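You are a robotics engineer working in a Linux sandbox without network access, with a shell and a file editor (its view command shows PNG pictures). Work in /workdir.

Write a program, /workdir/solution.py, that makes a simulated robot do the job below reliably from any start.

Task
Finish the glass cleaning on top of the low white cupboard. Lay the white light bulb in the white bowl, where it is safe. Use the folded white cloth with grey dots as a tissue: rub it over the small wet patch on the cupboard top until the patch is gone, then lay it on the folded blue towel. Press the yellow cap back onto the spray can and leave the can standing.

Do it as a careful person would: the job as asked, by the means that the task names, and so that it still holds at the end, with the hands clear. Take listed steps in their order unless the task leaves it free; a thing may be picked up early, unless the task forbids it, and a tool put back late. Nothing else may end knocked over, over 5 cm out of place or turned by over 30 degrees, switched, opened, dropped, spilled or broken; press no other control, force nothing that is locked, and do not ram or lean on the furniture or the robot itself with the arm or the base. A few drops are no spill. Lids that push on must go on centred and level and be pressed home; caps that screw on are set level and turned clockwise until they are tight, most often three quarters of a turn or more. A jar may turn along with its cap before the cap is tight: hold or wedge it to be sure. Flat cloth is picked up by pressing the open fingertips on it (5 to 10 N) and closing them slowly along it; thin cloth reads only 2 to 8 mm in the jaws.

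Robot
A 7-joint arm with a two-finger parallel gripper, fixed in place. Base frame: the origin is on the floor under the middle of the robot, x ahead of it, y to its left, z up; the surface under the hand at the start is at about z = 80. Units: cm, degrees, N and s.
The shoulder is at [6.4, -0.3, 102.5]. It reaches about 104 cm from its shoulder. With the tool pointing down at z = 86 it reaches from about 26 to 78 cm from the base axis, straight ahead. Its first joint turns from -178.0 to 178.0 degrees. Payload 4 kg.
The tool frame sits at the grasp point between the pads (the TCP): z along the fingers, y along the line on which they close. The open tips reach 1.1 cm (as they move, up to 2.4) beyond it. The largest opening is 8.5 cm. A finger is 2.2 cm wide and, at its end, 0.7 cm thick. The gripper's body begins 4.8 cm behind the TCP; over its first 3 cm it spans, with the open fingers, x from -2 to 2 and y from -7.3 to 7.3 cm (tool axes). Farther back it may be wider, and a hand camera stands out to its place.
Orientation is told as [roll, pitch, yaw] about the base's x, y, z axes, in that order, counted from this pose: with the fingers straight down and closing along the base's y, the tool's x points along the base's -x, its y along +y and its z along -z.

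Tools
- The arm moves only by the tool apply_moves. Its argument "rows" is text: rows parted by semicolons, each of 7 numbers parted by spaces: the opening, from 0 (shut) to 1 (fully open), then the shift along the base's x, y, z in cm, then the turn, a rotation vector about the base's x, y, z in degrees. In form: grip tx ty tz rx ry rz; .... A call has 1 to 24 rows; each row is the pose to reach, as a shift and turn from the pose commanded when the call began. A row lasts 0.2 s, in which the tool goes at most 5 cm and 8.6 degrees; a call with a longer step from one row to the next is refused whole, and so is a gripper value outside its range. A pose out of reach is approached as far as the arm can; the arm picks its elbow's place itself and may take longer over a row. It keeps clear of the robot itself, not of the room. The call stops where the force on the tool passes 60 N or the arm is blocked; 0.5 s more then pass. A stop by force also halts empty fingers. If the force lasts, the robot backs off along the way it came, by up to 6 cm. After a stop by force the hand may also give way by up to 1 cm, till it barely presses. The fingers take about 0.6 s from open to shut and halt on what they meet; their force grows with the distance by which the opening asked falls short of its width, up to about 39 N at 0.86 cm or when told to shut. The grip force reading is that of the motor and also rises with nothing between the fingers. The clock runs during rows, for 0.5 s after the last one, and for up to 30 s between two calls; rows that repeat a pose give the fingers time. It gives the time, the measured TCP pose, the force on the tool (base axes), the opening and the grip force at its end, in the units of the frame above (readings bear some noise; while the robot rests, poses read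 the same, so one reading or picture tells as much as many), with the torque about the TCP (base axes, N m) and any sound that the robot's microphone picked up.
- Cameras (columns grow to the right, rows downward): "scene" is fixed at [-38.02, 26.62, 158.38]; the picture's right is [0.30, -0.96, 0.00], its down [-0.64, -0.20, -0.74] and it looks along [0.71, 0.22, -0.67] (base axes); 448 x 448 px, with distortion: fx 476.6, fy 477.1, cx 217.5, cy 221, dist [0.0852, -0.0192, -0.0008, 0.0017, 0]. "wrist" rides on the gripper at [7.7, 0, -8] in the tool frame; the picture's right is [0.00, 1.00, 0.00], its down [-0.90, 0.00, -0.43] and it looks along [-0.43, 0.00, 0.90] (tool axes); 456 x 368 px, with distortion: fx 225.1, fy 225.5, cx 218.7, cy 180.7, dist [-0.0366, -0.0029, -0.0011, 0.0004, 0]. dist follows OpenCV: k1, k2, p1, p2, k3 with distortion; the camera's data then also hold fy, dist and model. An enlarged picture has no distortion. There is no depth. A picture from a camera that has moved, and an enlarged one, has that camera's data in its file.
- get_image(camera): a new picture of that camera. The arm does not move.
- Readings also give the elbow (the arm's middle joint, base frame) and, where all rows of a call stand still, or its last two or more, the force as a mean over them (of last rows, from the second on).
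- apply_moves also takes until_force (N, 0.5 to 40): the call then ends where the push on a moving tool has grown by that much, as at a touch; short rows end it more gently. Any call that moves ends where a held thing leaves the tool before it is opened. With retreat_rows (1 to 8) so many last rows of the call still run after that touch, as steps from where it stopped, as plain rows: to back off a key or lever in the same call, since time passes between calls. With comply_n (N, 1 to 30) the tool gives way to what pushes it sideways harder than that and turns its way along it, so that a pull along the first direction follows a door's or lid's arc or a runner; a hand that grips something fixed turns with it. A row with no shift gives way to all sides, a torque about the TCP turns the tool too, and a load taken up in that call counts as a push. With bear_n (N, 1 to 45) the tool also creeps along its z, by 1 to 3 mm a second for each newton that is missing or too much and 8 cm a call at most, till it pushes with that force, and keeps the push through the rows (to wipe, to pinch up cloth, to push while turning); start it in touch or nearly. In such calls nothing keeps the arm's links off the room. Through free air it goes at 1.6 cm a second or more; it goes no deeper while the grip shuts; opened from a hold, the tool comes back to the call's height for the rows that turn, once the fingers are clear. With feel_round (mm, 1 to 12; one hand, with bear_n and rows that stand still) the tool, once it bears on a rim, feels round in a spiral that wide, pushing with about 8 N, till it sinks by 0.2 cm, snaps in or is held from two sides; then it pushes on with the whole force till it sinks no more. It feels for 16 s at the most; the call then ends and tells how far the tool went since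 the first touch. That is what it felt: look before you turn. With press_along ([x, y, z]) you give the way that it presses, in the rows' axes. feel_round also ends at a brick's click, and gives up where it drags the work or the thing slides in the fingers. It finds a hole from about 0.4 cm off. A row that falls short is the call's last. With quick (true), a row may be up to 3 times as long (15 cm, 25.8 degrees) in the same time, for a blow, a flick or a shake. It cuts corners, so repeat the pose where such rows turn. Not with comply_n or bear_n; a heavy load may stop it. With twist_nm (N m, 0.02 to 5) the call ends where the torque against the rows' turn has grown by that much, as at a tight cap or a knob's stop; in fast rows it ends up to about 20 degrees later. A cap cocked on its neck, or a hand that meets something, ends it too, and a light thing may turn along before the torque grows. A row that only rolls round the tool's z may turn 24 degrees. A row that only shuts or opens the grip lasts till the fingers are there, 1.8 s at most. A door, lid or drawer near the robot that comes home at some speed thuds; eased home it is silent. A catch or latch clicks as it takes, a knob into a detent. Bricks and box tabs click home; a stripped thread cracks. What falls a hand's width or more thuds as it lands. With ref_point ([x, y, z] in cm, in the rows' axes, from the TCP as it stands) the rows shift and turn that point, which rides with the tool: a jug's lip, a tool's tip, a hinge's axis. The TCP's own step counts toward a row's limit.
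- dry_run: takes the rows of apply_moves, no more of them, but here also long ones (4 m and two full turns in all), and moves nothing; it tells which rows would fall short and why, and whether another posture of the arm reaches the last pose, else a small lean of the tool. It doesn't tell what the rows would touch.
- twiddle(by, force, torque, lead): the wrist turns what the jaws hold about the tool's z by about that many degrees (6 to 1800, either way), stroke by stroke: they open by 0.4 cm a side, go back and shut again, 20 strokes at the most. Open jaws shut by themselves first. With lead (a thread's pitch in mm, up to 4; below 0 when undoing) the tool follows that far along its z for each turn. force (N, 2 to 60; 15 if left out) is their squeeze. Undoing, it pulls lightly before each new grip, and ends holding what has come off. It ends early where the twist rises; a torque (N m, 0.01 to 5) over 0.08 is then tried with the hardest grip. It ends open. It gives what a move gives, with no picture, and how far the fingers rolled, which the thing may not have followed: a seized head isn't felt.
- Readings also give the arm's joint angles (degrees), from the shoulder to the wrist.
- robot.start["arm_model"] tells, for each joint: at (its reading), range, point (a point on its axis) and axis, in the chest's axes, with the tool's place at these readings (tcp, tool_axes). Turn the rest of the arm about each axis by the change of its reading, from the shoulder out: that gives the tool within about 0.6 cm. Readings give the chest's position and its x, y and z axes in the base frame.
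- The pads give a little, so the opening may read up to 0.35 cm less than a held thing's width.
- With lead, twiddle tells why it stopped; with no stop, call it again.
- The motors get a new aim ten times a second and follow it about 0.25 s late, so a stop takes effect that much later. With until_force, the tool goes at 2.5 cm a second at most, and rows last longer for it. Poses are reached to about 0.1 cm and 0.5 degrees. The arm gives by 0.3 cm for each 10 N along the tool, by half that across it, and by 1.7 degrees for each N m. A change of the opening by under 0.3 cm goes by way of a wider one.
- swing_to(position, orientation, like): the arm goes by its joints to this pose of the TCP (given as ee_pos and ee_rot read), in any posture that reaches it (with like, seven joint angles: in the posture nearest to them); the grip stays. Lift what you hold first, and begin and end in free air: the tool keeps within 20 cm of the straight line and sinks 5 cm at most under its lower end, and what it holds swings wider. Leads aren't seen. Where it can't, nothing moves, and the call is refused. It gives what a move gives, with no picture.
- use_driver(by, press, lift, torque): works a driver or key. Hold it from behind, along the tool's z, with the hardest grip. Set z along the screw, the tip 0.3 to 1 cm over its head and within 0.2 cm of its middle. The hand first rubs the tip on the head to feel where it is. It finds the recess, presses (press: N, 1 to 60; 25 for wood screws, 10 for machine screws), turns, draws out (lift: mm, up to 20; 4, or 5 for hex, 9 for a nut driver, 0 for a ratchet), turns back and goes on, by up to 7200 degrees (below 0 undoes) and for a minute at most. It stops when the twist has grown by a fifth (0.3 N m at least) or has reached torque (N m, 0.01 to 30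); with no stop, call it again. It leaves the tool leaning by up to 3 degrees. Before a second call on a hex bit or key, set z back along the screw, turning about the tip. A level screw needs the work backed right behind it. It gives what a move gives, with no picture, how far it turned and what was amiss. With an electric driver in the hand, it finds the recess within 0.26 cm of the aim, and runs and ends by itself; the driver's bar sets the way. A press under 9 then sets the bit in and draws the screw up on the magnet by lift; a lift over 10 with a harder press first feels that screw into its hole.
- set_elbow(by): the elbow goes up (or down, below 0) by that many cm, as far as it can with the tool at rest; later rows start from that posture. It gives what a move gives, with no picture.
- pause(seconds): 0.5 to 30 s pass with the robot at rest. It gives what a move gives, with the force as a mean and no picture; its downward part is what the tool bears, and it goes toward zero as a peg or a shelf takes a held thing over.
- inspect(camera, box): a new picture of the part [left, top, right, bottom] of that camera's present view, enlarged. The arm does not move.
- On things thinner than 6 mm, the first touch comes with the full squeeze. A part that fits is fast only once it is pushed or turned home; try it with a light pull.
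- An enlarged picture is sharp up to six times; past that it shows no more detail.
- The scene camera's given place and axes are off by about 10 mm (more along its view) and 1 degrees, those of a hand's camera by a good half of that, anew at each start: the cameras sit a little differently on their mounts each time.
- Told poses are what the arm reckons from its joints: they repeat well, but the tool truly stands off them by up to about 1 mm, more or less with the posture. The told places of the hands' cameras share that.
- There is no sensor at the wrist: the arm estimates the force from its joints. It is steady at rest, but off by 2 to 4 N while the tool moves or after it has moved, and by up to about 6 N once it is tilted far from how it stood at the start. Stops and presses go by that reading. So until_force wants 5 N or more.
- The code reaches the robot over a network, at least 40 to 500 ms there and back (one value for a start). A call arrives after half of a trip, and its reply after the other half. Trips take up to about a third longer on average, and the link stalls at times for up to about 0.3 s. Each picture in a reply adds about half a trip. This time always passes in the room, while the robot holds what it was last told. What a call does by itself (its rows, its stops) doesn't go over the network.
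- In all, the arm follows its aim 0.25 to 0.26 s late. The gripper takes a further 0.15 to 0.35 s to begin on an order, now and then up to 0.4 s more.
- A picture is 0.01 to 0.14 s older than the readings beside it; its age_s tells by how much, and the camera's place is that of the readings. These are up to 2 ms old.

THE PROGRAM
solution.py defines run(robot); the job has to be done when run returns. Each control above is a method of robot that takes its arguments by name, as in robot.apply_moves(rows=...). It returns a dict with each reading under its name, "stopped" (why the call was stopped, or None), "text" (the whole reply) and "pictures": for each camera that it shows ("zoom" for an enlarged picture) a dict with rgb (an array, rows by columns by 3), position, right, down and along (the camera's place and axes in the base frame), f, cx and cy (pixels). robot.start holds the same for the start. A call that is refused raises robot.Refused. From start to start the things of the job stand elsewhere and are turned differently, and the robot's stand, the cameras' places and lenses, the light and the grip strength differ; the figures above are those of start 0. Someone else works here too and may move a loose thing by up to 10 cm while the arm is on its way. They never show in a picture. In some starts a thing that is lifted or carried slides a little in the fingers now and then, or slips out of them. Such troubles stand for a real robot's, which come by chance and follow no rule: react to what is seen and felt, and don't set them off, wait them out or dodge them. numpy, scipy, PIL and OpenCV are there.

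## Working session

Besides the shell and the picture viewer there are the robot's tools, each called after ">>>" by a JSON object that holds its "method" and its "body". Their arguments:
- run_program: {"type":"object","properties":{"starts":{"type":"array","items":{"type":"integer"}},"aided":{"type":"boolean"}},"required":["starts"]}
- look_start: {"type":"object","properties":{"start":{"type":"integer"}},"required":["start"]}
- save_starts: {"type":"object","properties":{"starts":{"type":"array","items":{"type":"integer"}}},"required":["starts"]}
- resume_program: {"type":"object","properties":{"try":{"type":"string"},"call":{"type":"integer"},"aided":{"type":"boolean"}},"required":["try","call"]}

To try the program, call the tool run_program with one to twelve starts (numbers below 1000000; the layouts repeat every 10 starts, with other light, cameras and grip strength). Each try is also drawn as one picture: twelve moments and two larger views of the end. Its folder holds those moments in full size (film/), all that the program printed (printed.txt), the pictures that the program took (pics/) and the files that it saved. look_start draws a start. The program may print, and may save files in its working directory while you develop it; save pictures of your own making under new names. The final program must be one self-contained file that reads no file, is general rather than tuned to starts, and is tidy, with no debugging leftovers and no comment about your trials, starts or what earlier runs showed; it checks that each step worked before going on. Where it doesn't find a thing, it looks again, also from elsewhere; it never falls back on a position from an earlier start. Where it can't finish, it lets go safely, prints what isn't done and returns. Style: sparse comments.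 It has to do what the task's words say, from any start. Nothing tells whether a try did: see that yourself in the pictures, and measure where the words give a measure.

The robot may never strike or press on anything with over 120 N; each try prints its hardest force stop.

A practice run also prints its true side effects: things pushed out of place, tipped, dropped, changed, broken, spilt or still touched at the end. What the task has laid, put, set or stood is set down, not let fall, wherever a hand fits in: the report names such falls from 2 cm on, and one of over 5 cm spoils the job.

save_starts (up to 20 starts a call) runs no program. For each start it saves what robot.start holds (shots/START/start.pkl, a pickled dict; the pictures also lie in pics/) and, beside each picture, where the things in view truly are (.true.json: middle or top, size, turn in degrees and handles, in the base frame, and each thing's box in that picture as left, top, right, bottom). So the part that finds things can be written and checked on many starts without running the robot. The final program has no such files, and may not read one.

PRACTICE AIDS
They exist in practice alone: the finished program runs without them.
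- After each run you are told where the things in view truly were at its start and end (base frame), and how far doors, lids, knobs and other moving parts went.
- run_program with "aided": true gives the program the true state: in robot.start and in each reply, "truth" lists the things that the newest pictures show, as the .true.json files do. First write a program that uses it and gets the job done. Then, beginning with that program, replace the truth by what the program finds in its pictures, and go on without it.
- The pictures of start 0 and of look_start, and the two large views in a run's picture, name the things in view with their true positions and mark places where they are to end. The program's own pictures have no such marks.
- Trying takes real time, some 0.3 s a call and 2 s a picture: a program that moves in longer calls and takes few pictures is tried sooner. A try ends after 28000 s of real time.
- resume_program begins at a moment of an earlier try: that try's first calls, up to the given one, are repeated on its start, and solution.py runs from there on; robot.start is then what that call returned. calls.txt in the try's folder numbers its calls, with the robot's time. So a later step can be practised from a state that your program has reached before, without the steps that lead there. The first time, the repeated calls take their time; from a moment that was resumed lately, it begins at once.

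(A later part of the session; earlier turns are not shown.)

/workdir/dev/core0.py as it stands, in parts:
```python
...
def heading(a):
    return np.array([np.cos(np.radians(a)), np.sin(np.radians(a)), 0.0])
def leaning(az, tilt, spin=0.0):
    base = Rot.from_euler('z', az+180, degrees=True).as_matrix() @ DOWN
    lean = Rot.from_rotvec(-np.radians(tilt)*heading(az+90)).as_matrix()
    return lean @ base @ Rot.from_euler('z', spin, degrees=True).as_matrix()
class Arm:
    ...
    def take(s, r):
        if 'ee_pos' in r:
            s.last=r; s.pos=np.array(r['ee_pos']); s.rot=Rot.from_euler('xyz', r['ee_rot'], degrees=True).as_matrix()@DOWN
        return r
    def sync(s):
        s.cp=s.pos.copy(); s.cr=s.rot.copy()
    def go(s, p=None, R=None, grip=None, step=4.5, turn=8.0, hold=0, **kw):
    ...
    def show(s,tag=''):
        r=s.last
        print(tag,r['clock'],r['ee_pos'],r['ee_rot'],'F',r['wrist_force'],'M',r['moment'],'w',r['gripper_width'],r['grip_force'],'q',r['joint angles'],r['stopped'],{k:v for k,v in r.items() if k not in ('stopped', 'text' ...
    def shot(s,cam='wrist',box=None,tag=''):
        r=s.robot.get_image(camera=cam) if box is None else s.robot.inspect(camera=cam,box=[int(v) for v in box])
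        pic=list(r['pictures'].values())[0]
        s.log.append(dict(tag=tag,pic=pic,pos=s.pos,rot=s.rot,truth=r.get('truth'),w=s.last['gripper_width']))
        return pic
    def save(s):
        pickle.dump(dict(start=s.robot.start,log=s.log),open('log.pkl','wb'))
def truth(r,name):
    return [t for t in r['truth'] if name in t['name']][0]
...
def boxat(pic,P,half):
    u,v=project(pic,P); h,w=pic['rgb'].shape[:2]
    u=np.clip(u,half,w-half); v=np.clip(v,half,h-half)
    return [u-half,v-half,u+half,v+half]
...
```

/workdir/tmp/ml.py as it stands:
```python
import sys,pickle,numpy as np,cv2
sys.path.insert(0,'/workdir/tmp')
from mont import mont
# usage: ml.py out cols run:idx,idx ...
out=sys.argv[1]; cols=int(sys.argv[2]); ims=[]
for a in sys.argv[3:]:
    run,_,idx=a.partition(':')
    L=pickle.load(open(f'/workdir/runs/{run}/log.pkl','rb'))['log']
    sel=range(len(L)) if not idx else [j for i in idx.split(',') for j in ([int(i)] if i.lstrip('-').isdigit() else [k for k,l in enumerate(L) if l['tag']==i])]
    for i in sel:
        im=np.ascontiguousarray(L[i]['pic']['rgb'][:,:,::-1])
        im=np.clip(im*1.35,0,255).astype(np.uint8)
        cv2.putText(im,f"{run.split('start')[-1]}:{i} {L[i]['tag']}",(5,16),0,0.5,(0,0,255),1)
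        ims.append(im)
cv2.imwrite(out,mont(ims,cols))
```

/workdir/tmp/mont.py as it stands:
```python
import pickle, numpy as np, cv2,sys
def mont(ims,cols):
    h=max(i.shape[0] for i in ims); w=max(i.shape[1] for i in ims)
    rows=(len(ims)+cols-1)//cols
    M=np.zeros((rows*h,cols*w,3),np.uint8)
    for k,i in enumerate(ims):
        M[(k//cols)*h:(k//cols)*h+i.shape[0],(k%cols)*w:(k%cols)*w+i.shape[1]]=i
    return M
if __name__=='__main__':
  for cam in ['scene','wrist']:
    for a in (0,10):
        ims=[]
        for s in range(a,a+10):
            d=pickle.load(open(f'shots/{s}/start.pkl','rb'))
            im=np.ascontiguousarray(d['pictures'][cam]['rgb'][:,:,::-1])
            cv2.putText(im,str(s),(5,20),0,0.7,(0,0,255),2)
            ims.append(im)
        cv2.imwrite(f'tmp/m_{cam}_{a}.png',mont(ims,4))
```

View /workdir/tmp/a.png

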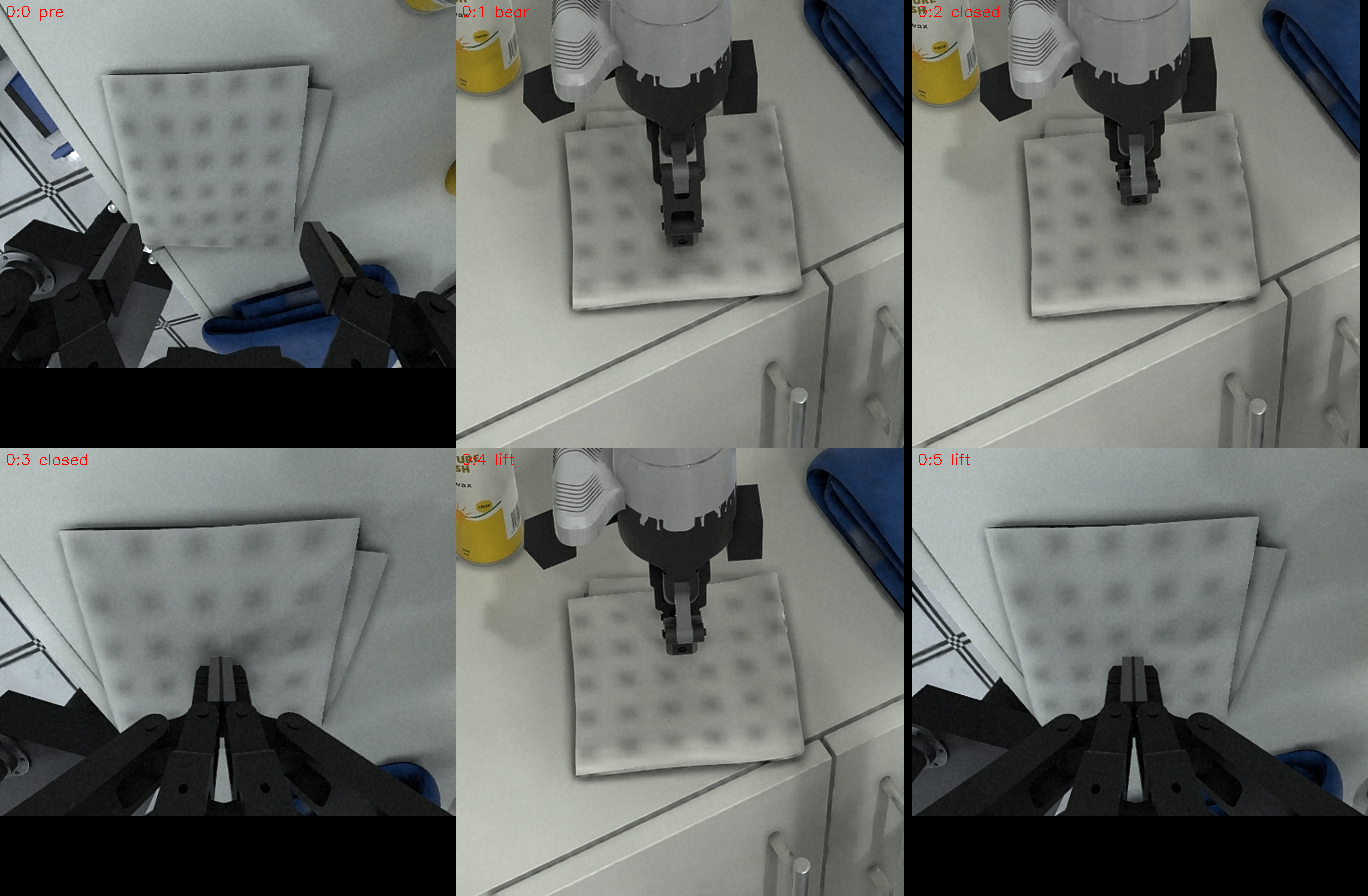

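```bash
cd /workdir; cat >> dev/core0.py <<'E'
def rows(a,seq,**kw):
    txt='; '.join(' '.join('%.3f'%v for v in [g,*d,0,0,0]) for g,d in seq)
    r=a.take(a.robot.apply_moves(rows=txt,**kw)); a.grip=seq[-1][0]; a.sync(); return r
SH=np.array([6.4,-0.3,0])
az=lambda p: np.degrees(np.arctan2(p[1]-SH[1],p[0]-SH[0]))
E
cat > dev/e3.py <<'E'
def run(robot):
    a=Arm(robot); st=robot.start; sc=st['pictures']['scene']
    cl=np.array(truth(st,'cloth')['centre']); cy=truth(st,'cloth')['yaw']
    look=lambda tag: a.shot('scene',boxat(sc,a.pos-[0,0,3],60),tag=tag)
    a.go([*cl[:2],108],leaning(az(cl)+90,0))
    for yaw,F,n in ((112,10,4),(202,7,10),(202,10,4),(202,18,10),(112,18,10)):
        R=leaning(yaw,0)
        a.go([*cl[:2],92],R,grip=1,hold=3)
        a.go([*cl[:2],83.5],R)
        rows(a,[(1,(0,0,0))]*10,bear_n=F); a.show('bear')
        rows(a,[(1-(k+1)/n,(0,0,0)) for k in range(n)]+[(0,(0,0,0))]*2,bear_n=F); a.show('closed'); look('closed')
        a.go(a.cp+[0,0,6],step=1.5); a.show('lift'); a.shot(tag='lift')
        t=truth(a.last,'cloth'); print(t); 
        if a.last['gripper_width']>0.1: look('lift'); break
        cl=np.array(t['centre'])
    a.save()
E
cat dev/core0.py dev/e3.py > solution.py
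```

```text
(no output)
```

>>> {"method": "run_program", "body": {"starts": [0], "aided": true}}

```text
start 0: the program ran to its end; ended at 55 s after 36 calls; force stops 0; side effects: none; picture: runs/006_start0/film.png
truly, at the start (base frame, cm): light bulb middle [19.3, 75.5, 82.9], turned -150.0 degrees; serving bowl middle [52.5, 39.8, 84.0], turned -135.0 degrees; folded cleaning cloth middle [14.8, 46.1, 81.0], turned 112.0 degrees; folded hand towel middle [33.2, 29.0, 82.7], turned -135.0 degrees; furniture polish can middle [22.7, 64.7, 89.7], turned -100.0 degrees; lid middle [37.5, 54.5, 82.6], turned -135.0 degrees
truly, at the end (base frame, cm): light bulb middle [19.3, 75.5, 82.9], turned -150.0 degrees; serving bowl middle [52.5, 39.8, 84.0], turned -135.0 degrees; folded cleaning cloth middle [14.8, 47.4, 81.0], turned 112.0 degrees; folded hand towel middle [33.2, 29.0, 82.7], turned -135.0 degrees; furniture polish can middle [22.7, 64.7, 89.7], turned -100.0 degrees; lid middle [37.5, 54.5, 82.6], turned -135.0 degrees; left low cupboard door middle [-2.0, 48.7, 64.0], turned to 0.0 degrees (shut 0.0, open 108.0); right low cupboard door middle [26.1, 20.7, 64.0], turned to 0.0 degrees (shut 0.0, open 108.0)
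truly, parts that move: left low cupboard door turns from 0 (shut) to 108 (open) degrees: 0 at the start, 0 to 0 on the way, 0 at the end; right low cupboard door turns from 0 (shut) to 108 (open) degrees: 0 at the start, 0 to 0 on the way, 0 at the end
q [67.3, 38.4, -18.1, 97.7, 15.5, 46.3, 109.6] None {'mean force': [-2.3, -1.55, 8.45]}
closed 31.7 [15.04, 46.49, 84.25] [-0.4, -0.2, 22.1] F [-1.2, -0.6, 1.9] M [0.04, -0.03, 0.07] w 4.22 0.0 q [67.1, 37.4, -18.5, 97.0, 15.4, 48.4, 109.7] stopped in row 2: the held thing left the tool; the commanded pose is now the measured one {'mean force': [-0.94, -2.91, 15.67], 'stopped in row 2': 'the held thing left the tool; the commanded pose is now the measured one'}
lift 33.2 [15.05, 46.54, 90.23] [-0.1, -0.3, 22.2] F [-1.1, -1.5, -2.3] M [0.19, -0.29, 0.04] w 0.0 28.9 q [65.4, 32.4, -21.0, 93.0, 13.5, 57.1, 111.4] None {}
{'name': 'folded cleaning cloth', 'centre': [14.8, 47.0, 81.0], 'size': [16.1, 16.8, 2.0], 'yaw': 112.0, 'tilt': 0, 'foot_top_z': [79.9, 82.1]}
bear 38.2 [14.83, 47.08, 83.04] [0.0, -0.1, 22.0] F [-3.2, -2.1, 17.0] M [-0.48, -0.26, 0.2] w 8.57 0.5 q [67.7, 38.9, -18.0, 96.7, 15.6, 46.8, 109.3] None {'mean force': [-2.32, -2.6, 15.45]}
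closed 41.5 [14.79, 47.36, 84.3] [0.0, -0.3, 21.9] F [-0.1, -0.3, -0.3] M [0.04, -0.05, 0.09] w 3.43 0.1 q [67.6, 37.9, -18.6, 95.6, 15.5, 48.8, 109.2] stopped in row 6: the held thing left the tool; the commanded pose is now the measured one {'mean force': [-0.62, -6.3, 22.33], 'stopped in row 6': 'the held thing left the tool; the commanded pose is now the measured one'}
lift 43.0 [14.85, 47.35, 90.32] [0.1, -0.4, 21.9] F [0.5, 0.1, -0.2] M [0.01, 0.04, 0.2] w 0.0 30.8 q [66.0, 33.0, -20.9, 91.6, 13.7, 57.6, 110.7] None {}
{'name': 'folded cleaning cloth', 'centre': [14.7, 47.3, 81.0], 'size': [16.1, 16.8, 2.0], 'yaw': 112.0, 'tilt': 0, 'foot_top_z': [79.9, 82.1]}
bear 50.2 [14.74, 47.37, 83.06] [0.0, 0.1, -67.9] F [-2.3, -2.0, 17.7] M [-0.19, -0.1, 0.34] w 8.57 1.5 q [80.4, 37.4, 1.5, 96.7, -1.4, 45.8, 33.9] None {'mean force': [-2.1, -1.69, 15.35]}
closed 53.3 [14.85, 47.61, 84.34] [0.1, 0.1, -67.8] F [-1.0, -1.2, 0.2] M [0.09, -0.09, 0.18] w 3.37 0.3 q [80.3, 36.4, 1.4, 95.7, -1.0, 47.8, 33.7] stopped in row 6: the held thing left the tool; the commanded pose is now the measured one {'mean force': [-2.89, -3.7, 21.88], 'stopped in row 6': 'the held thing left the tool; the commanded pose is now the measured one'}
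lift 54.8 [14.87, 47.62, 90.32] [0.2, 0.2, -67.8] F [-1.5, 1.0, -1.4] M [-0.09, -0.34, 0.0] w 0.0 31.2 q [79.9, 31.4, 0.9, 91.6, -0.5, 56.8, 33.3] None {}
{'name': 'folded cleaning cloth', 'centre': [14.8, 47.4, 81.0], 'size': [16.1, 16.8, 2.0], 'yaw': 112.0, 'tilt': 0, 'foot_top_z': [79.9, 82.1]}
```

```bash
cd /workdir; cut -c1-150 runs/006_start0/printed.txt | head -9; python3 tmp/ml.py tmp/a.png 3 006_start0:0,2,6
```

```text
bear 9.4 [14.86, 46.16, 83.07] [0.0, 0.1, -68.1] F [-0.9, -1.8, 10.9] M [-0.32, -0.01, 0.24] w 8.57 1.6 q [81.3, 36.2, 3.5, 99.3, -3.1, 44.5, 35.7] No
closed 11.7 [14.66, 46.21, 84.23] [-0.6, 0.1, -68.0] F [-0.6, 0.2, -0.5] M [0.01, -0.05, -0.15] w 4.25 0.0 q [80.9, 35.2, 3.0, 98.3, -3.2, 46.8, 35.8]
lift 13.2 [14.64, 46.28, 90.25] [-0.3, 0.4, -68.0] F [-1.9, 1.2, -1.7] M [-0.17, -0.37, 0.13] w 0.0 30.6 q [80.8, 29.9, 2.8, 94.4, -2.2, 55.5, 34.9] N
{'name': 'folded cleaning cloth', 'centre': [15.0, 46.2, 81.0], 'size': [16.1, 16.8, 2.0], 'yaw': 112.0, 'tilt': 0, 'foot_top_z': [79.9, 82.1]}
bear 20.4 [14.97, 46.25, 83.08] [0.1, -0.1, 22.1] F [-2.5, 0.9, 7.0] M [-0.46, -0.41, 0.12] w 8.57 0.7 q [67.3, 38.0, -17.8, 98.4, 15.2, 45.8, 109.9] 
closed 23.1 [15.1, 46.24, 84.16] [-0.3, 0.0, 22.1] F [-1.7, 0.4, 1.2] M [0.12, -0.23, 0.21] w 4.59 0.2 q [66.9, 37.2, -18.3, 97.4, 14.9, 48.1, 110.3] 
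lift 24.6 [15.12, 46.2, 90.25] [-0.1, 0.0, 22.1] F [0.1, 1.9, -1.4] M [-0.26, -0.03, 0.14] w 0.0 28.7 q [65.2, 32.1, -20.8, 93.5, 13.1, 57.0, 111.9] N
{'name': 'folded cleaning cloth', 'centre': [14.9, 46.6, 81.0], 'size': [16.1, 16.8, 2.0], 'yaw': 112.0, 'tilt': 0, 'foot_top_z': [79.9, 82.1]}
bear 29.6 [14.91, 46.59, 83.07] [0.0, -0.1, 22.1] F [-2.4, -1.8, 8.7] M [-0.19, -0.37, 0.24] w 8.57 1.3 q [67.3, 38.4, -18.1, 97.7, 15.5, 46.3, 109.6]
```

View /workdir/tmp/a.png

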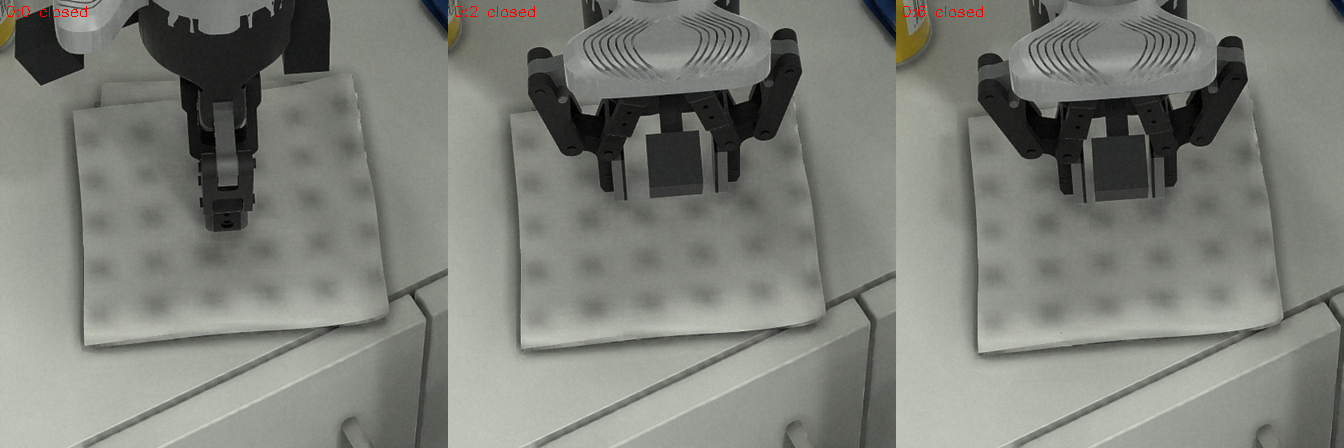

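```bash
cd /workdir; cat > dev/e3.py <<'E'
def run(robot):
    a=Arm(robot); st=robot.start; sc=st['pictures']['scene']
    cl=np.array(truth(st,'cloth')['centre']); cy=truth(st,'cloth')['yaw']
    look=lambda tag: a.shot('scene',boxat(sc,a.pos-[0,0,3],60),tag=tag)
    a.go([*cl[:2],108],leaning(az(cl)+90,0))
    R=leaning(135,0)
    a.go([*cl[:2],92],R,grip=0.7,hold=3)
    a.go([*cl[:2],84.5],R)
    rows(a,[(0.7,(0,0,0))]*8,bear_n=7); a.show('bear')
    P=np.array([3.9,63.3,0]); d=P-[*cl[:2],0]
    rows(a,[(0.7,d*(k+1)/20) for k in range(20)],bear_n=7); a.show('drag'); look('drag'); print(truth(a.shot() and a.log[-1],'cloth'))
    rows(a,[(0.7,(2.5*np.sin(k*np.pi/6),2.5*np.sin(k*np.pi/12),0)) for k in range(1,25)],bear_n=7); a.show('rub')
    rows(a,[(0.7,-d*0.8*(k+1)/20) for k in range(20)],bear_n=7); a.show('drag'); 
    a.go(a.cp+[0,0,12]); a.shot('scene',boxat(sc,P+[0,0,80],80),tag='patch'); t=truth(a.log[-1],'cloth'); print(t)
    for k,dep in ((0,2.2),(1,2.2)):
        cl=np.array(t['centre']); cy=t['yaw']
        c=cl+8.05*heading(cy)*(1 if k==0 else -1)+8.4*heading(cy+90)*(1 if k==0 else -1); dg=cy+45+(0 if k==0 else 180)
        p=c-dep*heading(dg)
        R=leaning(cy+45,0)
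        a.go([*p[:2],92],R,grip=1,hold=3); a.shot(tag='pre')
        a.go([*p[:2],82.3],R); a.show('down')
        rows(a,[(1-(k+1)/20,(0,0,0)) for k in range(10)]); a.show('closed'); look('closed')
        a.go(a.cp+[0,0,6],step=1); a.show('lift'); look('lift'); t=truth(a.log[-1],'cloth'); print(t)
        if t['centre'][2]>82: break
    a.save()
E
cat dev/core0.py dev/e3.py > solution.py
```

```text
(no output)
```

>>> {"method": "run_program", "body": {"starts": [0], "aided": true}}

```text
start 0: the program ran to its end; ended at 42 s after 25 calls; force stops 0; side effects: none; picture: runs/007_start0/film.png
truly, at the start (base frame, cm): light bulb middle [19.3, 75.5, 82.9], turned -150.0 degrees; serving bowl middle [52.5, 39.8, 84.0], turned -135.0 degrees; folded cleaning cloth middle [14.8, 46.1, 81.0], turned 112.0 degrees; folded hand towel middle [33.2, 29.0, 82.7], turned -135.0 degrees; furniture polish can middle [22.7, 64.7, 89.7], turned -100.0 degrees; lid middle [37.5, 54.5, 82.6], turned -135.0 degrees
truly, at the end (base frame, cm): light bulb middle [19.3, 75.5, 82.9], turned -150.0 degrees; serving bowl middle [52.5, 39.8, 84.0], turned -135.0 degrees; folded cleaning cloth middle [16.1, 43.0, 81.0], turned 92.0 degrees; folded hand towel middle [33.2, 29.0, 82.7], turned -135.0 degrees; furniture polish can middle [22.7, 64.7, 89.7], turned -100.0 degrees; lid middle [37.5, 54.5, 82.6], turned -135.0 degrees; right low cupboard door middle [26.1, 20.7, 64.0], turned to 0.0 degrees (shut 0.0, open 108.0); left low cupboard door middle [-2.0, 48.7, 64.0], turned to 0.0 degrees (shut 0.0, open 108.0)
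truly, parts that move: left low cupboard door turns from 0 (shut) to 108 (open) degrees: 0 at the start, 0 to 0 on the way, 0 at the end; right low cupboard door turns from 0 (shut) to 108 (open) degrees: 0 at the start, 0 to 0 on the way, 0 at the end
bear 8.8 [14.84, 46.17, 83.86] [0.0, 0.2, -45.1] F [-0.8, 0.1, 7.1] M [-0.05, -0.19, 0.19] w 5.98 1.3 q [78.8, 35.5, -0.1, 98.7, -0.1, 45.7, 56.1] None {'mean force': [-0.81, 0.07, 5.58]}
drag 13.4 [4.02, 63.32, 83.87] [0.1, 0.0, -45.0] F [1.4, -1.1, 6.4] M [-0.11, 0.08, 0.16] w 5.98 1.4 q [91.5, 54.7, -0.5, 57.8, 0.5, 67.5, 43.0] None {}
{'name': 'folded cleaning cloth', 'centre': [7.0, 57.9, 81.0], 'size': [16.1, 16.8, 2.0], 'yaw': 106.0, 'tilt': 0, 'foot_top_z': [79.9, 82.1]}
rub 19.0 [3.48, 63.39, 83.57] [-0.4, 0.4, -44.9] F [-4.7, -0.5, 6.9] M [-0.19, -0.11, 0.07] w 6.12 2.7 q [90.9, 55.0, -2.4, 57.8, 1.5, 67.2, 42.3] None {}
drag 23.5 [12.38, 49.85, 83.64] [0.3, 0.4, -44.8] F [-5.6, 4.3, 6.1] M [-0.21, -0.58, 0.17] w 6.09 1.7 q [79.7, 38.9, -4.4, 92.4, 3.5, 48.3, 49.7] None {}
{'name': 'folded cleaning cloth', 'centre': [15.7, 43.4, 81.0], 'size': [16.1, 16.8, 2.0], 'yaw': 91.0, 'tilt': 0, 'foot_top_z': [79.9, 82.1]}
down 27.6 [8.98, 49.5, 81.86] [-0.3, -0.4, -44.0] F [-1.9, 0.2, 1.3] M [-0.09, -0.2, 0.23] w 8.53 0.0 q [83.1, 40.5, -5.3, 93.5, 4.9, 46.7, 45.5] None {}
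closed 31.0 [8.9, 49.47, 82.18] [0.0, -0.2, -44.0] F [-2.5, -0.2, 5.6] M [0.02, -0.18, 0.03] w 4.25 2.4 q [83.2, 40.0, -5.3, 93.8, 4.9, 46.5, 45.3] None {'mean force': [-1.62, 0.21, 1.38]}
lift 33.0 [8.95, 49.43, 87.89] [0.0, -0.4, -44.0] F [-0.4, -0.5, -2.0] M [0.17, 0.03, 0.01] w 4.15 0.1 q [82.6, 35.1, -6.3, 90.4, 4.8, 55.1, 45.4] None {}
{'name': 'folded cleaning cloth', 'centre': [16.9, 42.2, 81.0], 'size': [16.1, 16.8, 2.0], 'yaw': 92.0, 'tilt': 0, 'foot_top_z': [79.9, 82.1]}
down 36.5 [23.99, 35.91, 81.97] [-0.4, -0.3, -43.4] F [-1.4, 0.7, -0.7] M [-0.19, -0.3, 0.15] w 8.53 0.1 q [60.9, 31.6, -3.4, 112.5, 3.4, 36.4, 70.1] None {}
closed 40.2 [24.1, 36.02, 82.2] [0.0, -0.3, -43.4] F [0.4, 0.3, 1.8] M [0.21, -0.04, 0.19] w 4.28 1.3 q [60.8, 31.3, -3.4, 112.5, 3.5, 36.4, 70.0] None {'mean force': [-1.31, 0.7, 0.42]}
lift 42.0 [23.98, 35.95, 88.0] [-0.3, -0.3, -43.3] F [-1.8, -0.1, -1.2] M [0.28, -0.23, -0.01] w 4.28 0.0 q [59.9, 25.0, -4.8, 108.7, 3.1, 46.7, 70.3] None {}
{'name': 'folded cleaning cloth', 'centre': [16.1, 43.0, 81.0], 'size': [16.1, 16.8, 2.0], 'yaw': 92.0, 'tilt': 0, 'foot_top_z': [79.9, 82.1]}
```

```bash
cd /workdir; python3 tmp/ml.py tmp/a.png 3 007_start0:0,2,3,4,6,7
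```

```text
(no output)
```

View /workdir/tmp/a.png

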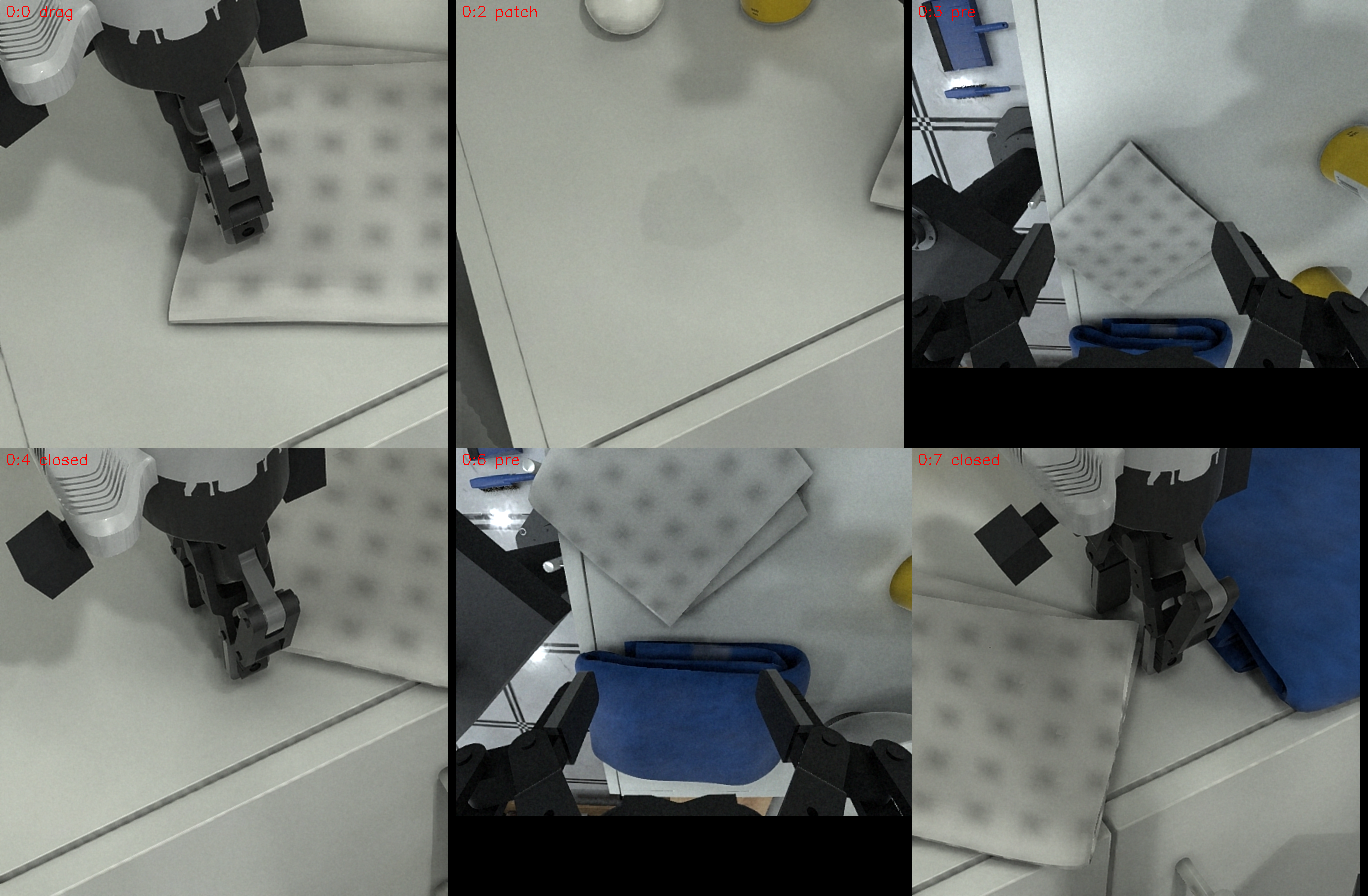

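```bash
cd /workdir; cat > dev/e3.py <<'E'
def run(robot):
    a=Arm(robot); st=robot.start; sc=st['pictures']['scene']
    cl=np.array(truth(st,'cloth')['centre']); cy=truth(st,'cloth')['yaw']
    a.go([*cl[:2],108],leaning(az(cl)+90,0))
    sg=1
    for yaw,g,F,step in ((135,0.7,4,0.5),(135,0.7,7,0.5),(135,0.7,14,0.5),(135,0.7,22,0.5),(135,0.7,14,2),(135,0.7,7,2),(135,0,7,0.5),(135,0,14,0.5),(45,0.7,7,0.5),(45,0.7,14,0.5),(135,1,10,1),(135,0.3,10,1)):
        R=leaning(yaw,0)
        t=truth(a.last,'cloth'); cl=np.array(t['centre'])
        a.go([*cl[:2],86],R,grip=g,hold=3); a.sync()
        a.go([*cl[:2],84.8 if g<0.9 else 83.8],R)
        rows(a,[(g,(0,0,0))]*8,bear_n=F)
        t=truth(a.last,'cloth'); p0=a.pos.copy()
        d=heading(135)*10*sg; sg=-sg; n=int(10/step)
        rows(a,[(g,d*(k+1)/n) for k in range(n)],bear_n=F)
        t2=truth(a.last,'cloth')
        print(yaw,g,F,step,'hand',(a.pos-p0).round(1),'cloth',(np.array(t2['centre'])-t['centre']).round(1),'ratio %.2f'%((np.array(t2['centre'])-t['centre'])@d/100),t2['yaw']-t['yaw'],a.last['wrist_force'],a.pos[2])
        a.go(a.cp+[0,0,2.5]); a.sync()
    a.save()
E
cat dev/core0.py dev/e3.py > solution.py
```

```text
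(no output)
```

>>> {"method": "run_program", "body": {"starts": [6], "aided": true}}

```text
start 6: the program ran to its end; ended at 122 s after 61 calls; force stops 0; side effects: none; picture: runs/008_start6/film.png
truly, at the start (base frame, cm): light bulb middle [16.5, 78.2, 82.9], turned 62.0 degrees; serving bowl middle [56.1, 43.4, 84.0], turned -135.0 degrees; folded cleaning cloth middle [22.1, 52.3, 81.0], turned 96.0 degrees; folded hand towel middle [36.8, 32.5, 82.7], turned -135.0 degrees; furniture polish can middle [30.2, 72.3, 89.7], turned 78.0 degrees; lid middle [41.0, 58.0, 82.6], turned -135.0 degrees
truly, at the end (base frame, cm): light bulb middle [16.5, 78.2, 82.9], turned 62.0 degrees; serving bowl middle [56.1, 43.4, 84.0], turned -135.0 degrees; folded cleaning cloth middle [25.0, 50.8, 81.0], turned 90.0 degrees; folded hand towel middle [36.8, 32.5, 82.7], turned -135.0 degrees; furniture polish can middle [30.2, 72.3, 89.7], turned 78.0 degrees; lid middle [41.0, 58.0, 82.6], turned -135.0 degrees; right low cupboard door middle [29.6, 24.2, 64.0], turned to 0.0 degrees (shut 0.0, open 108.0); left low cupboard door middle [1.6, 52.3, 64.0], turned to 0.0 degrees (shut 0.0, open 108.0)
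truly, parts that move: left low cupboard door turns from 0 (shut) to 108 (open) degrees: 0 at the start, 0 to 0 on the way, 0 at the end; right low cupboard door turns from 0 (shut) to 108 (open) degrees: 0 at the start, 0 to 0 on the way, 0 at the end
135 0.7 4 0.5 hand [-7.1  7.1 -0. ] cloth [-5.1  5.   0. ] ratio 0.71 -1.0 [1.2, -0.8, 3.6] 83.9
135 0.7 7 0.5 hand [ 6.9 -6.9  0. ] cloth [ 5.9 -5.5  0. ] ratio 0.81 2.0 [-2.2, 1.1, 6.5] 83.92
135 0.7 14 0.5 hand [-6.7  7.  -0.1] cloth [-5.7  6.   0. ] ratio 0.83 -2.0 [3.3, -4.6, 11.8] 83.83
  ! stopped in row 1: the held thing left the tool; the commanded pose is now the measured one [16.19 58.89 86.33] [15.8  58.87 85.22]
135 0.7 22 0.5 hand [ 6.8 -6.6 -1.9] cloth [ 5.5 -6.   0. ] ratio 0.81 -1.0 [-3.5, 3.2, 12.8] 81.93
  ! stopped in row 1: the held thing left the tool; the commanded pose is now the measured one [24.09 51.3  84.43] [24.29 50.71 83.41]
135 0.7 14 2 hand [-7.1  7.  -0. ] cloth [-4.6  5.1  0. ] ratio 0.69 -1.0 [-0.3, -3.7, 11.6] 83.88
  ! stopped in row 1: the held thing left the tool; the commanded pose is now the measured one [15.67 58.73 86.38] [15.65 58.66 85.12]
135 0.7 7 2 hand [ 7.  -6.8 -0. ] cloth [ 4.  -4.4  0. ] ratio 0.59 3.0 [-3.6, 2.0, 9.2] 83.86
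135 0 7 0.5 hand [-7.1  7.   0. ] cloth [-3.7  3.8  0. ] ratio 0.53 0.0 [0.9, -1.6, 5.9] 84.41
135 0 14 0.5 hand [ 6.9 -6.7  0. ] cloth [ 5.8 -5.2  0. ] ratio 0.78 -4.0 [-5.1, 1.5, 17.0] 84.41
  ! None [25.46 49.3  86.91] [25.7  48.87 86.03]
45 0.7 7 0.5 hand [-6.8  7.1  0. ] cloth [-3.8  3.9  0. ] ratio 0.54 -4.0 [3.1, -3.3, 8.2] 83.9
45 0.7 14 0.5 hand [ 6.9 -6.7 -0. ] cloth [ 4.4 -4.4  0.1] ratio 0.62 3.0 [-4.0, 1.5, 15.3] 83.85
  ! stopped in row 1: the held thing left the tool; the commanded pose is now the measured one [27.57 47.86 86.35] [27.74 47.44 85.14]
135 1 10 1 hand [-6.7  7.  -0.2] cloth [-5.2  5.7  0. ] ratio 0.77 0.0 [1.9, -2.9, 8.7] 82.85
  ! stopped in row 1: the held thing left the tool; the commanded pose is now the measured one [18.45 56.95 85.35] [18.09 57.03 84.15]
135 0.3 10 1 hand [ 6.9 -6.8 -0. ] cloth [ 5.  -4.8  0. ] ratio 0.69 -1.0 [-3.5, 2.1, 7.2] 84.39
```

```bash
cd /workdir; cat >> dev/core0.py <<'E'
def level(azm,pitch,side=1):
    z=np.cos(np.radians(pitch))*heading(azm)-[0,0,np.sin(np.radians(pitch))]; x=side*heading(azm+90)
    return np.column_stack([x,np.cross(z,x),z])
def frame(st):
    tw=truth(st,'towel'); A=tw['yaw']+180; U=heading(A); V=heading(A+90); b=np.array(truth(st,'bowl')['centre'])
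    O=(b@U-32.5)*U+(b@V+9)*V
    return A,U,V,(lambda u,v,z: O+u*U+v*V+[0,0,z]),(lambda p: np.array([(p-O)@U,(p-O)@V,p[2]]).round(2))
E
cat > dev/e4.py <<'E'
def run(robot):
    a=Arm(robot); st=robot.start; sc=st['pictures']['scene']
    A,U,V,W,L=frame(st)
    cloth=lambda: np.array(truth(a.last,'cloth')['centre'])
    look=lambda tag: a.shot('scene',boxat(sc,a.pos,70),tag=tag)
    cl=cloth()
    a.go([*cl[:2],108],leaning(az(cl)+90,0))
    for goal in (W(14.5,42,81),W(3.5,40,81)):
      for it in range(3):
        cl=cloth(); d=goal-cl; d[2]=0; n=np.linalg.norm(d)
        print('cloth',L(cl),truth(a.last,'cloth')['yaw']-A)
        if n<0.7: break
        h=np.degrees(np.arctan2(d[1],d[0]))+90; h=(h-az(cl)+90)%180-90+az(cl)
        p=cl-d/n*min(2.5,0.15*n+1); R=leaning(h,0)
        a.go([*p[:2],86.5],R,grip=0.6,hold=2); a.sync()
        a.go([*p[:2],84.6],R)
        rows(a,[(0.6,(0,0,0))]*6,bear_n=8)
        m=min(24,int(n/0.5)+1)
        rows(a,[(0.6,d*1.15*(k+1)/m) for k in range(m)],bear_n=8)
        a.go(a.cp+[0,0,2.5]); a.sync()
    a.shot(tag='edge'); look('edge')
    cl=L(cloth()); R=level(A,8)
    a.go(W(0,cl[1],98)); a.go(W(-12,cl[1],92),R); a.show('turned')
    a.go(W(-10,cl[1],81.3),R,grip=0.7,hold=2); a.show('front'); a.shot(tag='front'); look('front')
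    a.go(W(-3.0,cl[1],81.3),R,step=1.5); a.show('in'); look('in')
    a.go(grip=0,hold=2); a.show('shut'); look('shut'); a.shot(tag='shut'); print(L(cloth()),truth(a.last,'cloth'))
    a.go(a.cp+[0,0,10],step=1.5); a.show('lift'); look('lift'); print(L(cloth()),truth(a.last,'cloth'))
    tw=np.array(truth(st,'towel')['centre']); rel=a.rot.T@(cloth()-a.pos); print(rel)
    R=level(A-70,6); p=tw-R@rel
    a.go([*p[:2],92],R,step=2.5,turn=5); a.show('over'); look('over'); a.shot(tag='over'); print(L(cloth()),truth(a.last,'cloth'))
    a.go([*p[:2],85],R,step=0.4,until_force=5); a.show('down'); look('down'); print(L(cloth()),truth(a.last,'cloth'))
    a.go(a.cp+[0,0,1.0],grip=0.4,hold=2); a.show('open'); look('open'); print(L(cloth()),truth(a.last,'cloth'))
    a.go(a.cp-heading(A-70)*8,step=1); a.show('back'); look('back'); print(L(cloth()),truth(a.last,'cloth'),L(tw))
    a.save()
E
cat dev/core0.py dev/e4.py > solution.py
```

```text
(no output)
```

>>> {"method": "run_program", "body": {"starts": [6], "aided": true}}

```text
start 6: the program ran to its end; ended at 84 s after 54 calls; force stops 0; side effects: folded hand towel was pushed out of place; picture: runs/009_start6/film.png
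truly, at the start (base frame, cm): light bulb middle [16.5, 78.2, 82.9], turned 62.0 degrees; serving bowl middle [56.1, 43.4, 84.0], turned -135.0 degrees; folded cleaning cloth middle [22.1, 52.3, 81.0], turned 96.0 degrees; folded hand towel middle [36.8, 32.5, 82.7], turned -135.0 degrees; furniture polish can middle [30.2, 72.3, 89.7], turned 78.0 degrees; lid middle [41.0, 58.0, 82.6], turned -135.0 degrees
truly, at the end (base frame, cm): light bulb middle [16.5, 78.5, 82.9], turned 56.0 degrees; serving bowl middle [56.1, 43.4, 84.0], turned -135.0 degrees; folded cleaning cloth middle [37.0, 33.8, 86.8], turned 18.0 degrees; folded hand towel middle [39.3, 27.4, 82.7], turned -160.0 degrees; furniture polish can middle [30.2, 72.3, 89.7], turned 78.0 degrees; lid middle [41.0, 58.0, 82.6], turned -135.0 degrees; right low cupboard door middle [29.6, 24.2, 64.0], turned to 0.0 degrees (shut 0.0, open 108.0); left low cupboard door middle [1.6, 52.3, 64.0], turned to 0.0 degrees (shut 0.0, open 108.0)
truly, parts that move: left low cupboard door turns from 0 (shut) to 108 (open) degrees: 0 at the start, 0 to 0 on the way, 0 at the end; right low cupboard door turns from 0 (shut) to 108 (open) degrees: 0 at the start, 0 to 0 on the way, 0 at the end
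1.7, 2.4] M [0.08, -0.19, -0.16] w 2.01 36.9 q [127.6, 71.2, -10.5, 100.7, 94.3, 91.5, -80.9] None {'mean force': [-0.62, -1.87, 1.48]}
[ 4.5  40.07 81.3 ] {'name': 'folded cleaning cloth', 'centre': [1.6, 58.3, 81.3], 'size': [16.1, 16.8, 2.0], 'yaw': 90.0, 'tilt': 3, 'foot_top_z': [79.7, 82.9]}
lift 72.4 [-3.63, 53.06, 91.35] [82.0, 0.0, -45.0] F [1.2, -2.4, -0.3] M [0.16, -0.24, -0.25] w 2.01 36.6 q [126.5, 57.6, -12.3, 106.1, 92.5, 91.7, -72.7] None {}
[ 2.09 40.07 86.  ] {'name': 'folded cleaning cloth', 'centre': [-0.1, 56.6, 86.0], 'size': [16.1, 16.8, 2.0], 'yaw': 92.0, 'tilt': 33, 'foot_top_z': [79.0, 93.0]}
[ 0.00707107 -4.60217375  5.69516872]
over 76.6 [32.19, 34.7, 91.98] [84.0, -0.1, -115.3] F [0.2, -2.5, 0.7] M [0.27, -0.15, -0.06] w 2.05 37.4 q [92.1, 58.7, 0.5, 98.9, 62.4, 94.0, -69.9] None {}
[12.35 -1.72 89.  ] {'name': 'folded cleaning cloth', 'centre': [36.7, 34.3, 89.0], 'size': [16.1, 16.8, 2.0], 'yaw': 22.0, 'tilt': 33, 'foot_top_z': [84.6, 93.4]}
  ! stopped in row 11: the force on the tool changed by as much as was asked; the commanded pose now lies on the row's line, as far along as the tool got [32.1  34.68 85.  ] [32.09 34.73 88.73]
down 79.8 [32.09, 34.73, 88.73] [84.2, 0.0, -115.2] F [1.4, -1.6, 3.0] M [0.2, -0.41, -0.15] w 2.05 36.3 q [92.4, 63.0, 0.6, 97.7, 62.1, 92.7, -72.7] stopped in row 11: the force on the tool changed by as much as was asked; the commanded pose now lies on the row's line, as far along as the tool got {'stopped in row 11': "the force on the tool changed by as much as was asked; the commanded pose now lies on the row's line, as far along as the tool got"}
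[12.28 -2.21 86.7 ] {'name': 'folded cleaning cloth', 'centre': [37.0, 33.9, 86.7], 'size': [16.1, 16.8, 2.0], 'yaw': 19.0, 'tilt': 18, 'foot_top_z': [82.8, 90.6]}
open 81.3 [32.18, 34.66, 89.75] [84.2, 0.0, -115.2] F [0.4, -1.3, -0.1] M [0.23, -0.36, -0.25] w 3.46 0.3 q [92.3, 61.7, 0.7, 98.3, 62.3, 92.9, -72.0] None {'mean force': [0.27, -1.33, 0.28]}
[12.35 -2.28 87.2 ] {'name': 'folded cleaning cloth', 'centre': [37.1, 33.9, 87.2], 'size': [16.1, 16.8, 2.0], 'yaw': 19.0, 'tilt': 23, 'foot_top_z': [83.7, 90.8]}
back 83.7 [24.85, 38.06, 89.68] [84.2, 0.0, -115.1] F [1.3, -1.7, 1.0] M [0.32, -0.27, -0.18] w 3.46 0.1 q [98.9, 64.0, -1.6, 89.3, 56.5, 100.5, -68.7] None {}
[12.21 -2.28 86.8 ] {'name': 'folded cleaning cloth', 'centre': [37.0, 33.8, 86.8], 'size': [16.1, 16.8, 2.0], 'yaw': 18.0, 'tilt': 20, 'foot_top_z': [83.1, 90.5]} [11.15 -3.06 82.7 ]
```

```bash
cd /workdir; cut -c1-170 runs/009_start6/printed.txt | head -18; python3 tmp/ml.py tmp/a.png 4 009_start6:0,2,4,5,6,7,8,12
```

```text
cloth [14.75 21.33 81.  ] 51.0
cloth [14.47 34.91 81.  ] 46.0
cloth [14.47 39.58 81.  ] 44.0
cloth [14.54 41.06 81.  ] 43.0
cloth [ 7.19 40.5  81.  ] 44.0
cloth [ 4.71 40.29 80.8 ] 44.0
turned 64.1 [-10.0, 46.7, 92.0] [82.1, 0.0, -45.0] F [1.1, -2.2, -1.3] M [0.32, -0.45, -0.05] w 5.13 0.0 q [132.2, 59.0, -21.5, 104.1, 85.1, 102.4, -73.8] None {}
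front 65.8 [-8.66, 48.11, 81.37] [82.1, 0.0, -45.0] F [0.9, -2.4, 0.6] M [0.08, -0.19, -0.02] w 6.0 0.1 q [134.0, 72.0, -14.3, 99.5, 87.4, 96.2, -81.8] None {'mean force'
in 67.8 [-3.65, 53.1, 81.39] [82.1, 0.0, -45.0] F [-0.5, -2.3, 0.0] M [0.06, -0.23, -0.16] w 6.0 0.1 q [127.5, 71.2, -10.6, 100.6, 94.3, 91.4, -80.9] None {}
shut 69.9 [-3.73, 53.07, 81.45] [82.2, 0.1, -44.9] F [-0.8, -1.7, 2.4] M [0.08, -0.19, -0.16] w 2.01 36.9 q [127.6, 71.2, -10.5, 100.7, 94.3, 91.5, -80.9] None {'mean for
[ 4.5  40.07 81.3 ] {'name': 'folded cleaning cloth', 'centre': [1.6, 58.3, 81.3], 'size': [16.1, 16.8, 2.0], 'yaw': 90.0, 'tilt': 3, 'foot_top_z': [79.7, 82.9]}
lift 72.4 [-3.63, 53.06, 91.35] [82.0, 0.0, -45.0] F [1.2, -2.4, -0.3] M [0.16, -0.24, -0.25] w 2.01 36.6 q [126.5, 57.6, -12.3, 106.1, 92.5, 91.7, -72.7] None {}
[ 2.09 40.07 86.  ] {'name': 'folded cleaning cloth', 'centre': [-0.1, 56.6, 86.0], 'size': [16.1, 16.8, 2.0], 'yaw': 92.0, 'tilt': 33, 'foot_top_z': [79.0, 93.0]}
[ 0.00707107 -4.60217375  5.69516872]
over 76.6 [32.19, 34.7, 91.98] [84.0, -0.1, -115.3] F [0.2, -2.5, 0.7] M [0.27, -0.15, -0.06] w 2.05 37.4 q [92.1, 58.7, 0.5, 98.9, 62.4, 94.0, -69.9] None {}
[12.35 -1.72 89.  ] {'name': 'folded cleaning cloth', 'centre': [36.7, 34.3, 89.0], 'size': [16.1, 16.8, 2.0], 'yaw': 22.0, 'tilt': 33, 'foot_top_z': [84.6, 93.4]}
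  ! stopped in row 11: the force on the tool changed by as much as was asked; the commanded pose now lies on the row's line, as far along as the tool got [32.1  34.68 85.
down 79.8 [32.09, 34.73, 88.73] [84.2, 0.0, -115.2] F [1.4, -1.6, 3.0] M [0.2, -0.41, -0.15] w 2.05 36.3 q [92.4, 63.0, 0.6, 97.7, 62.1, 92.7, -72.7] stopped in row 11: t
```

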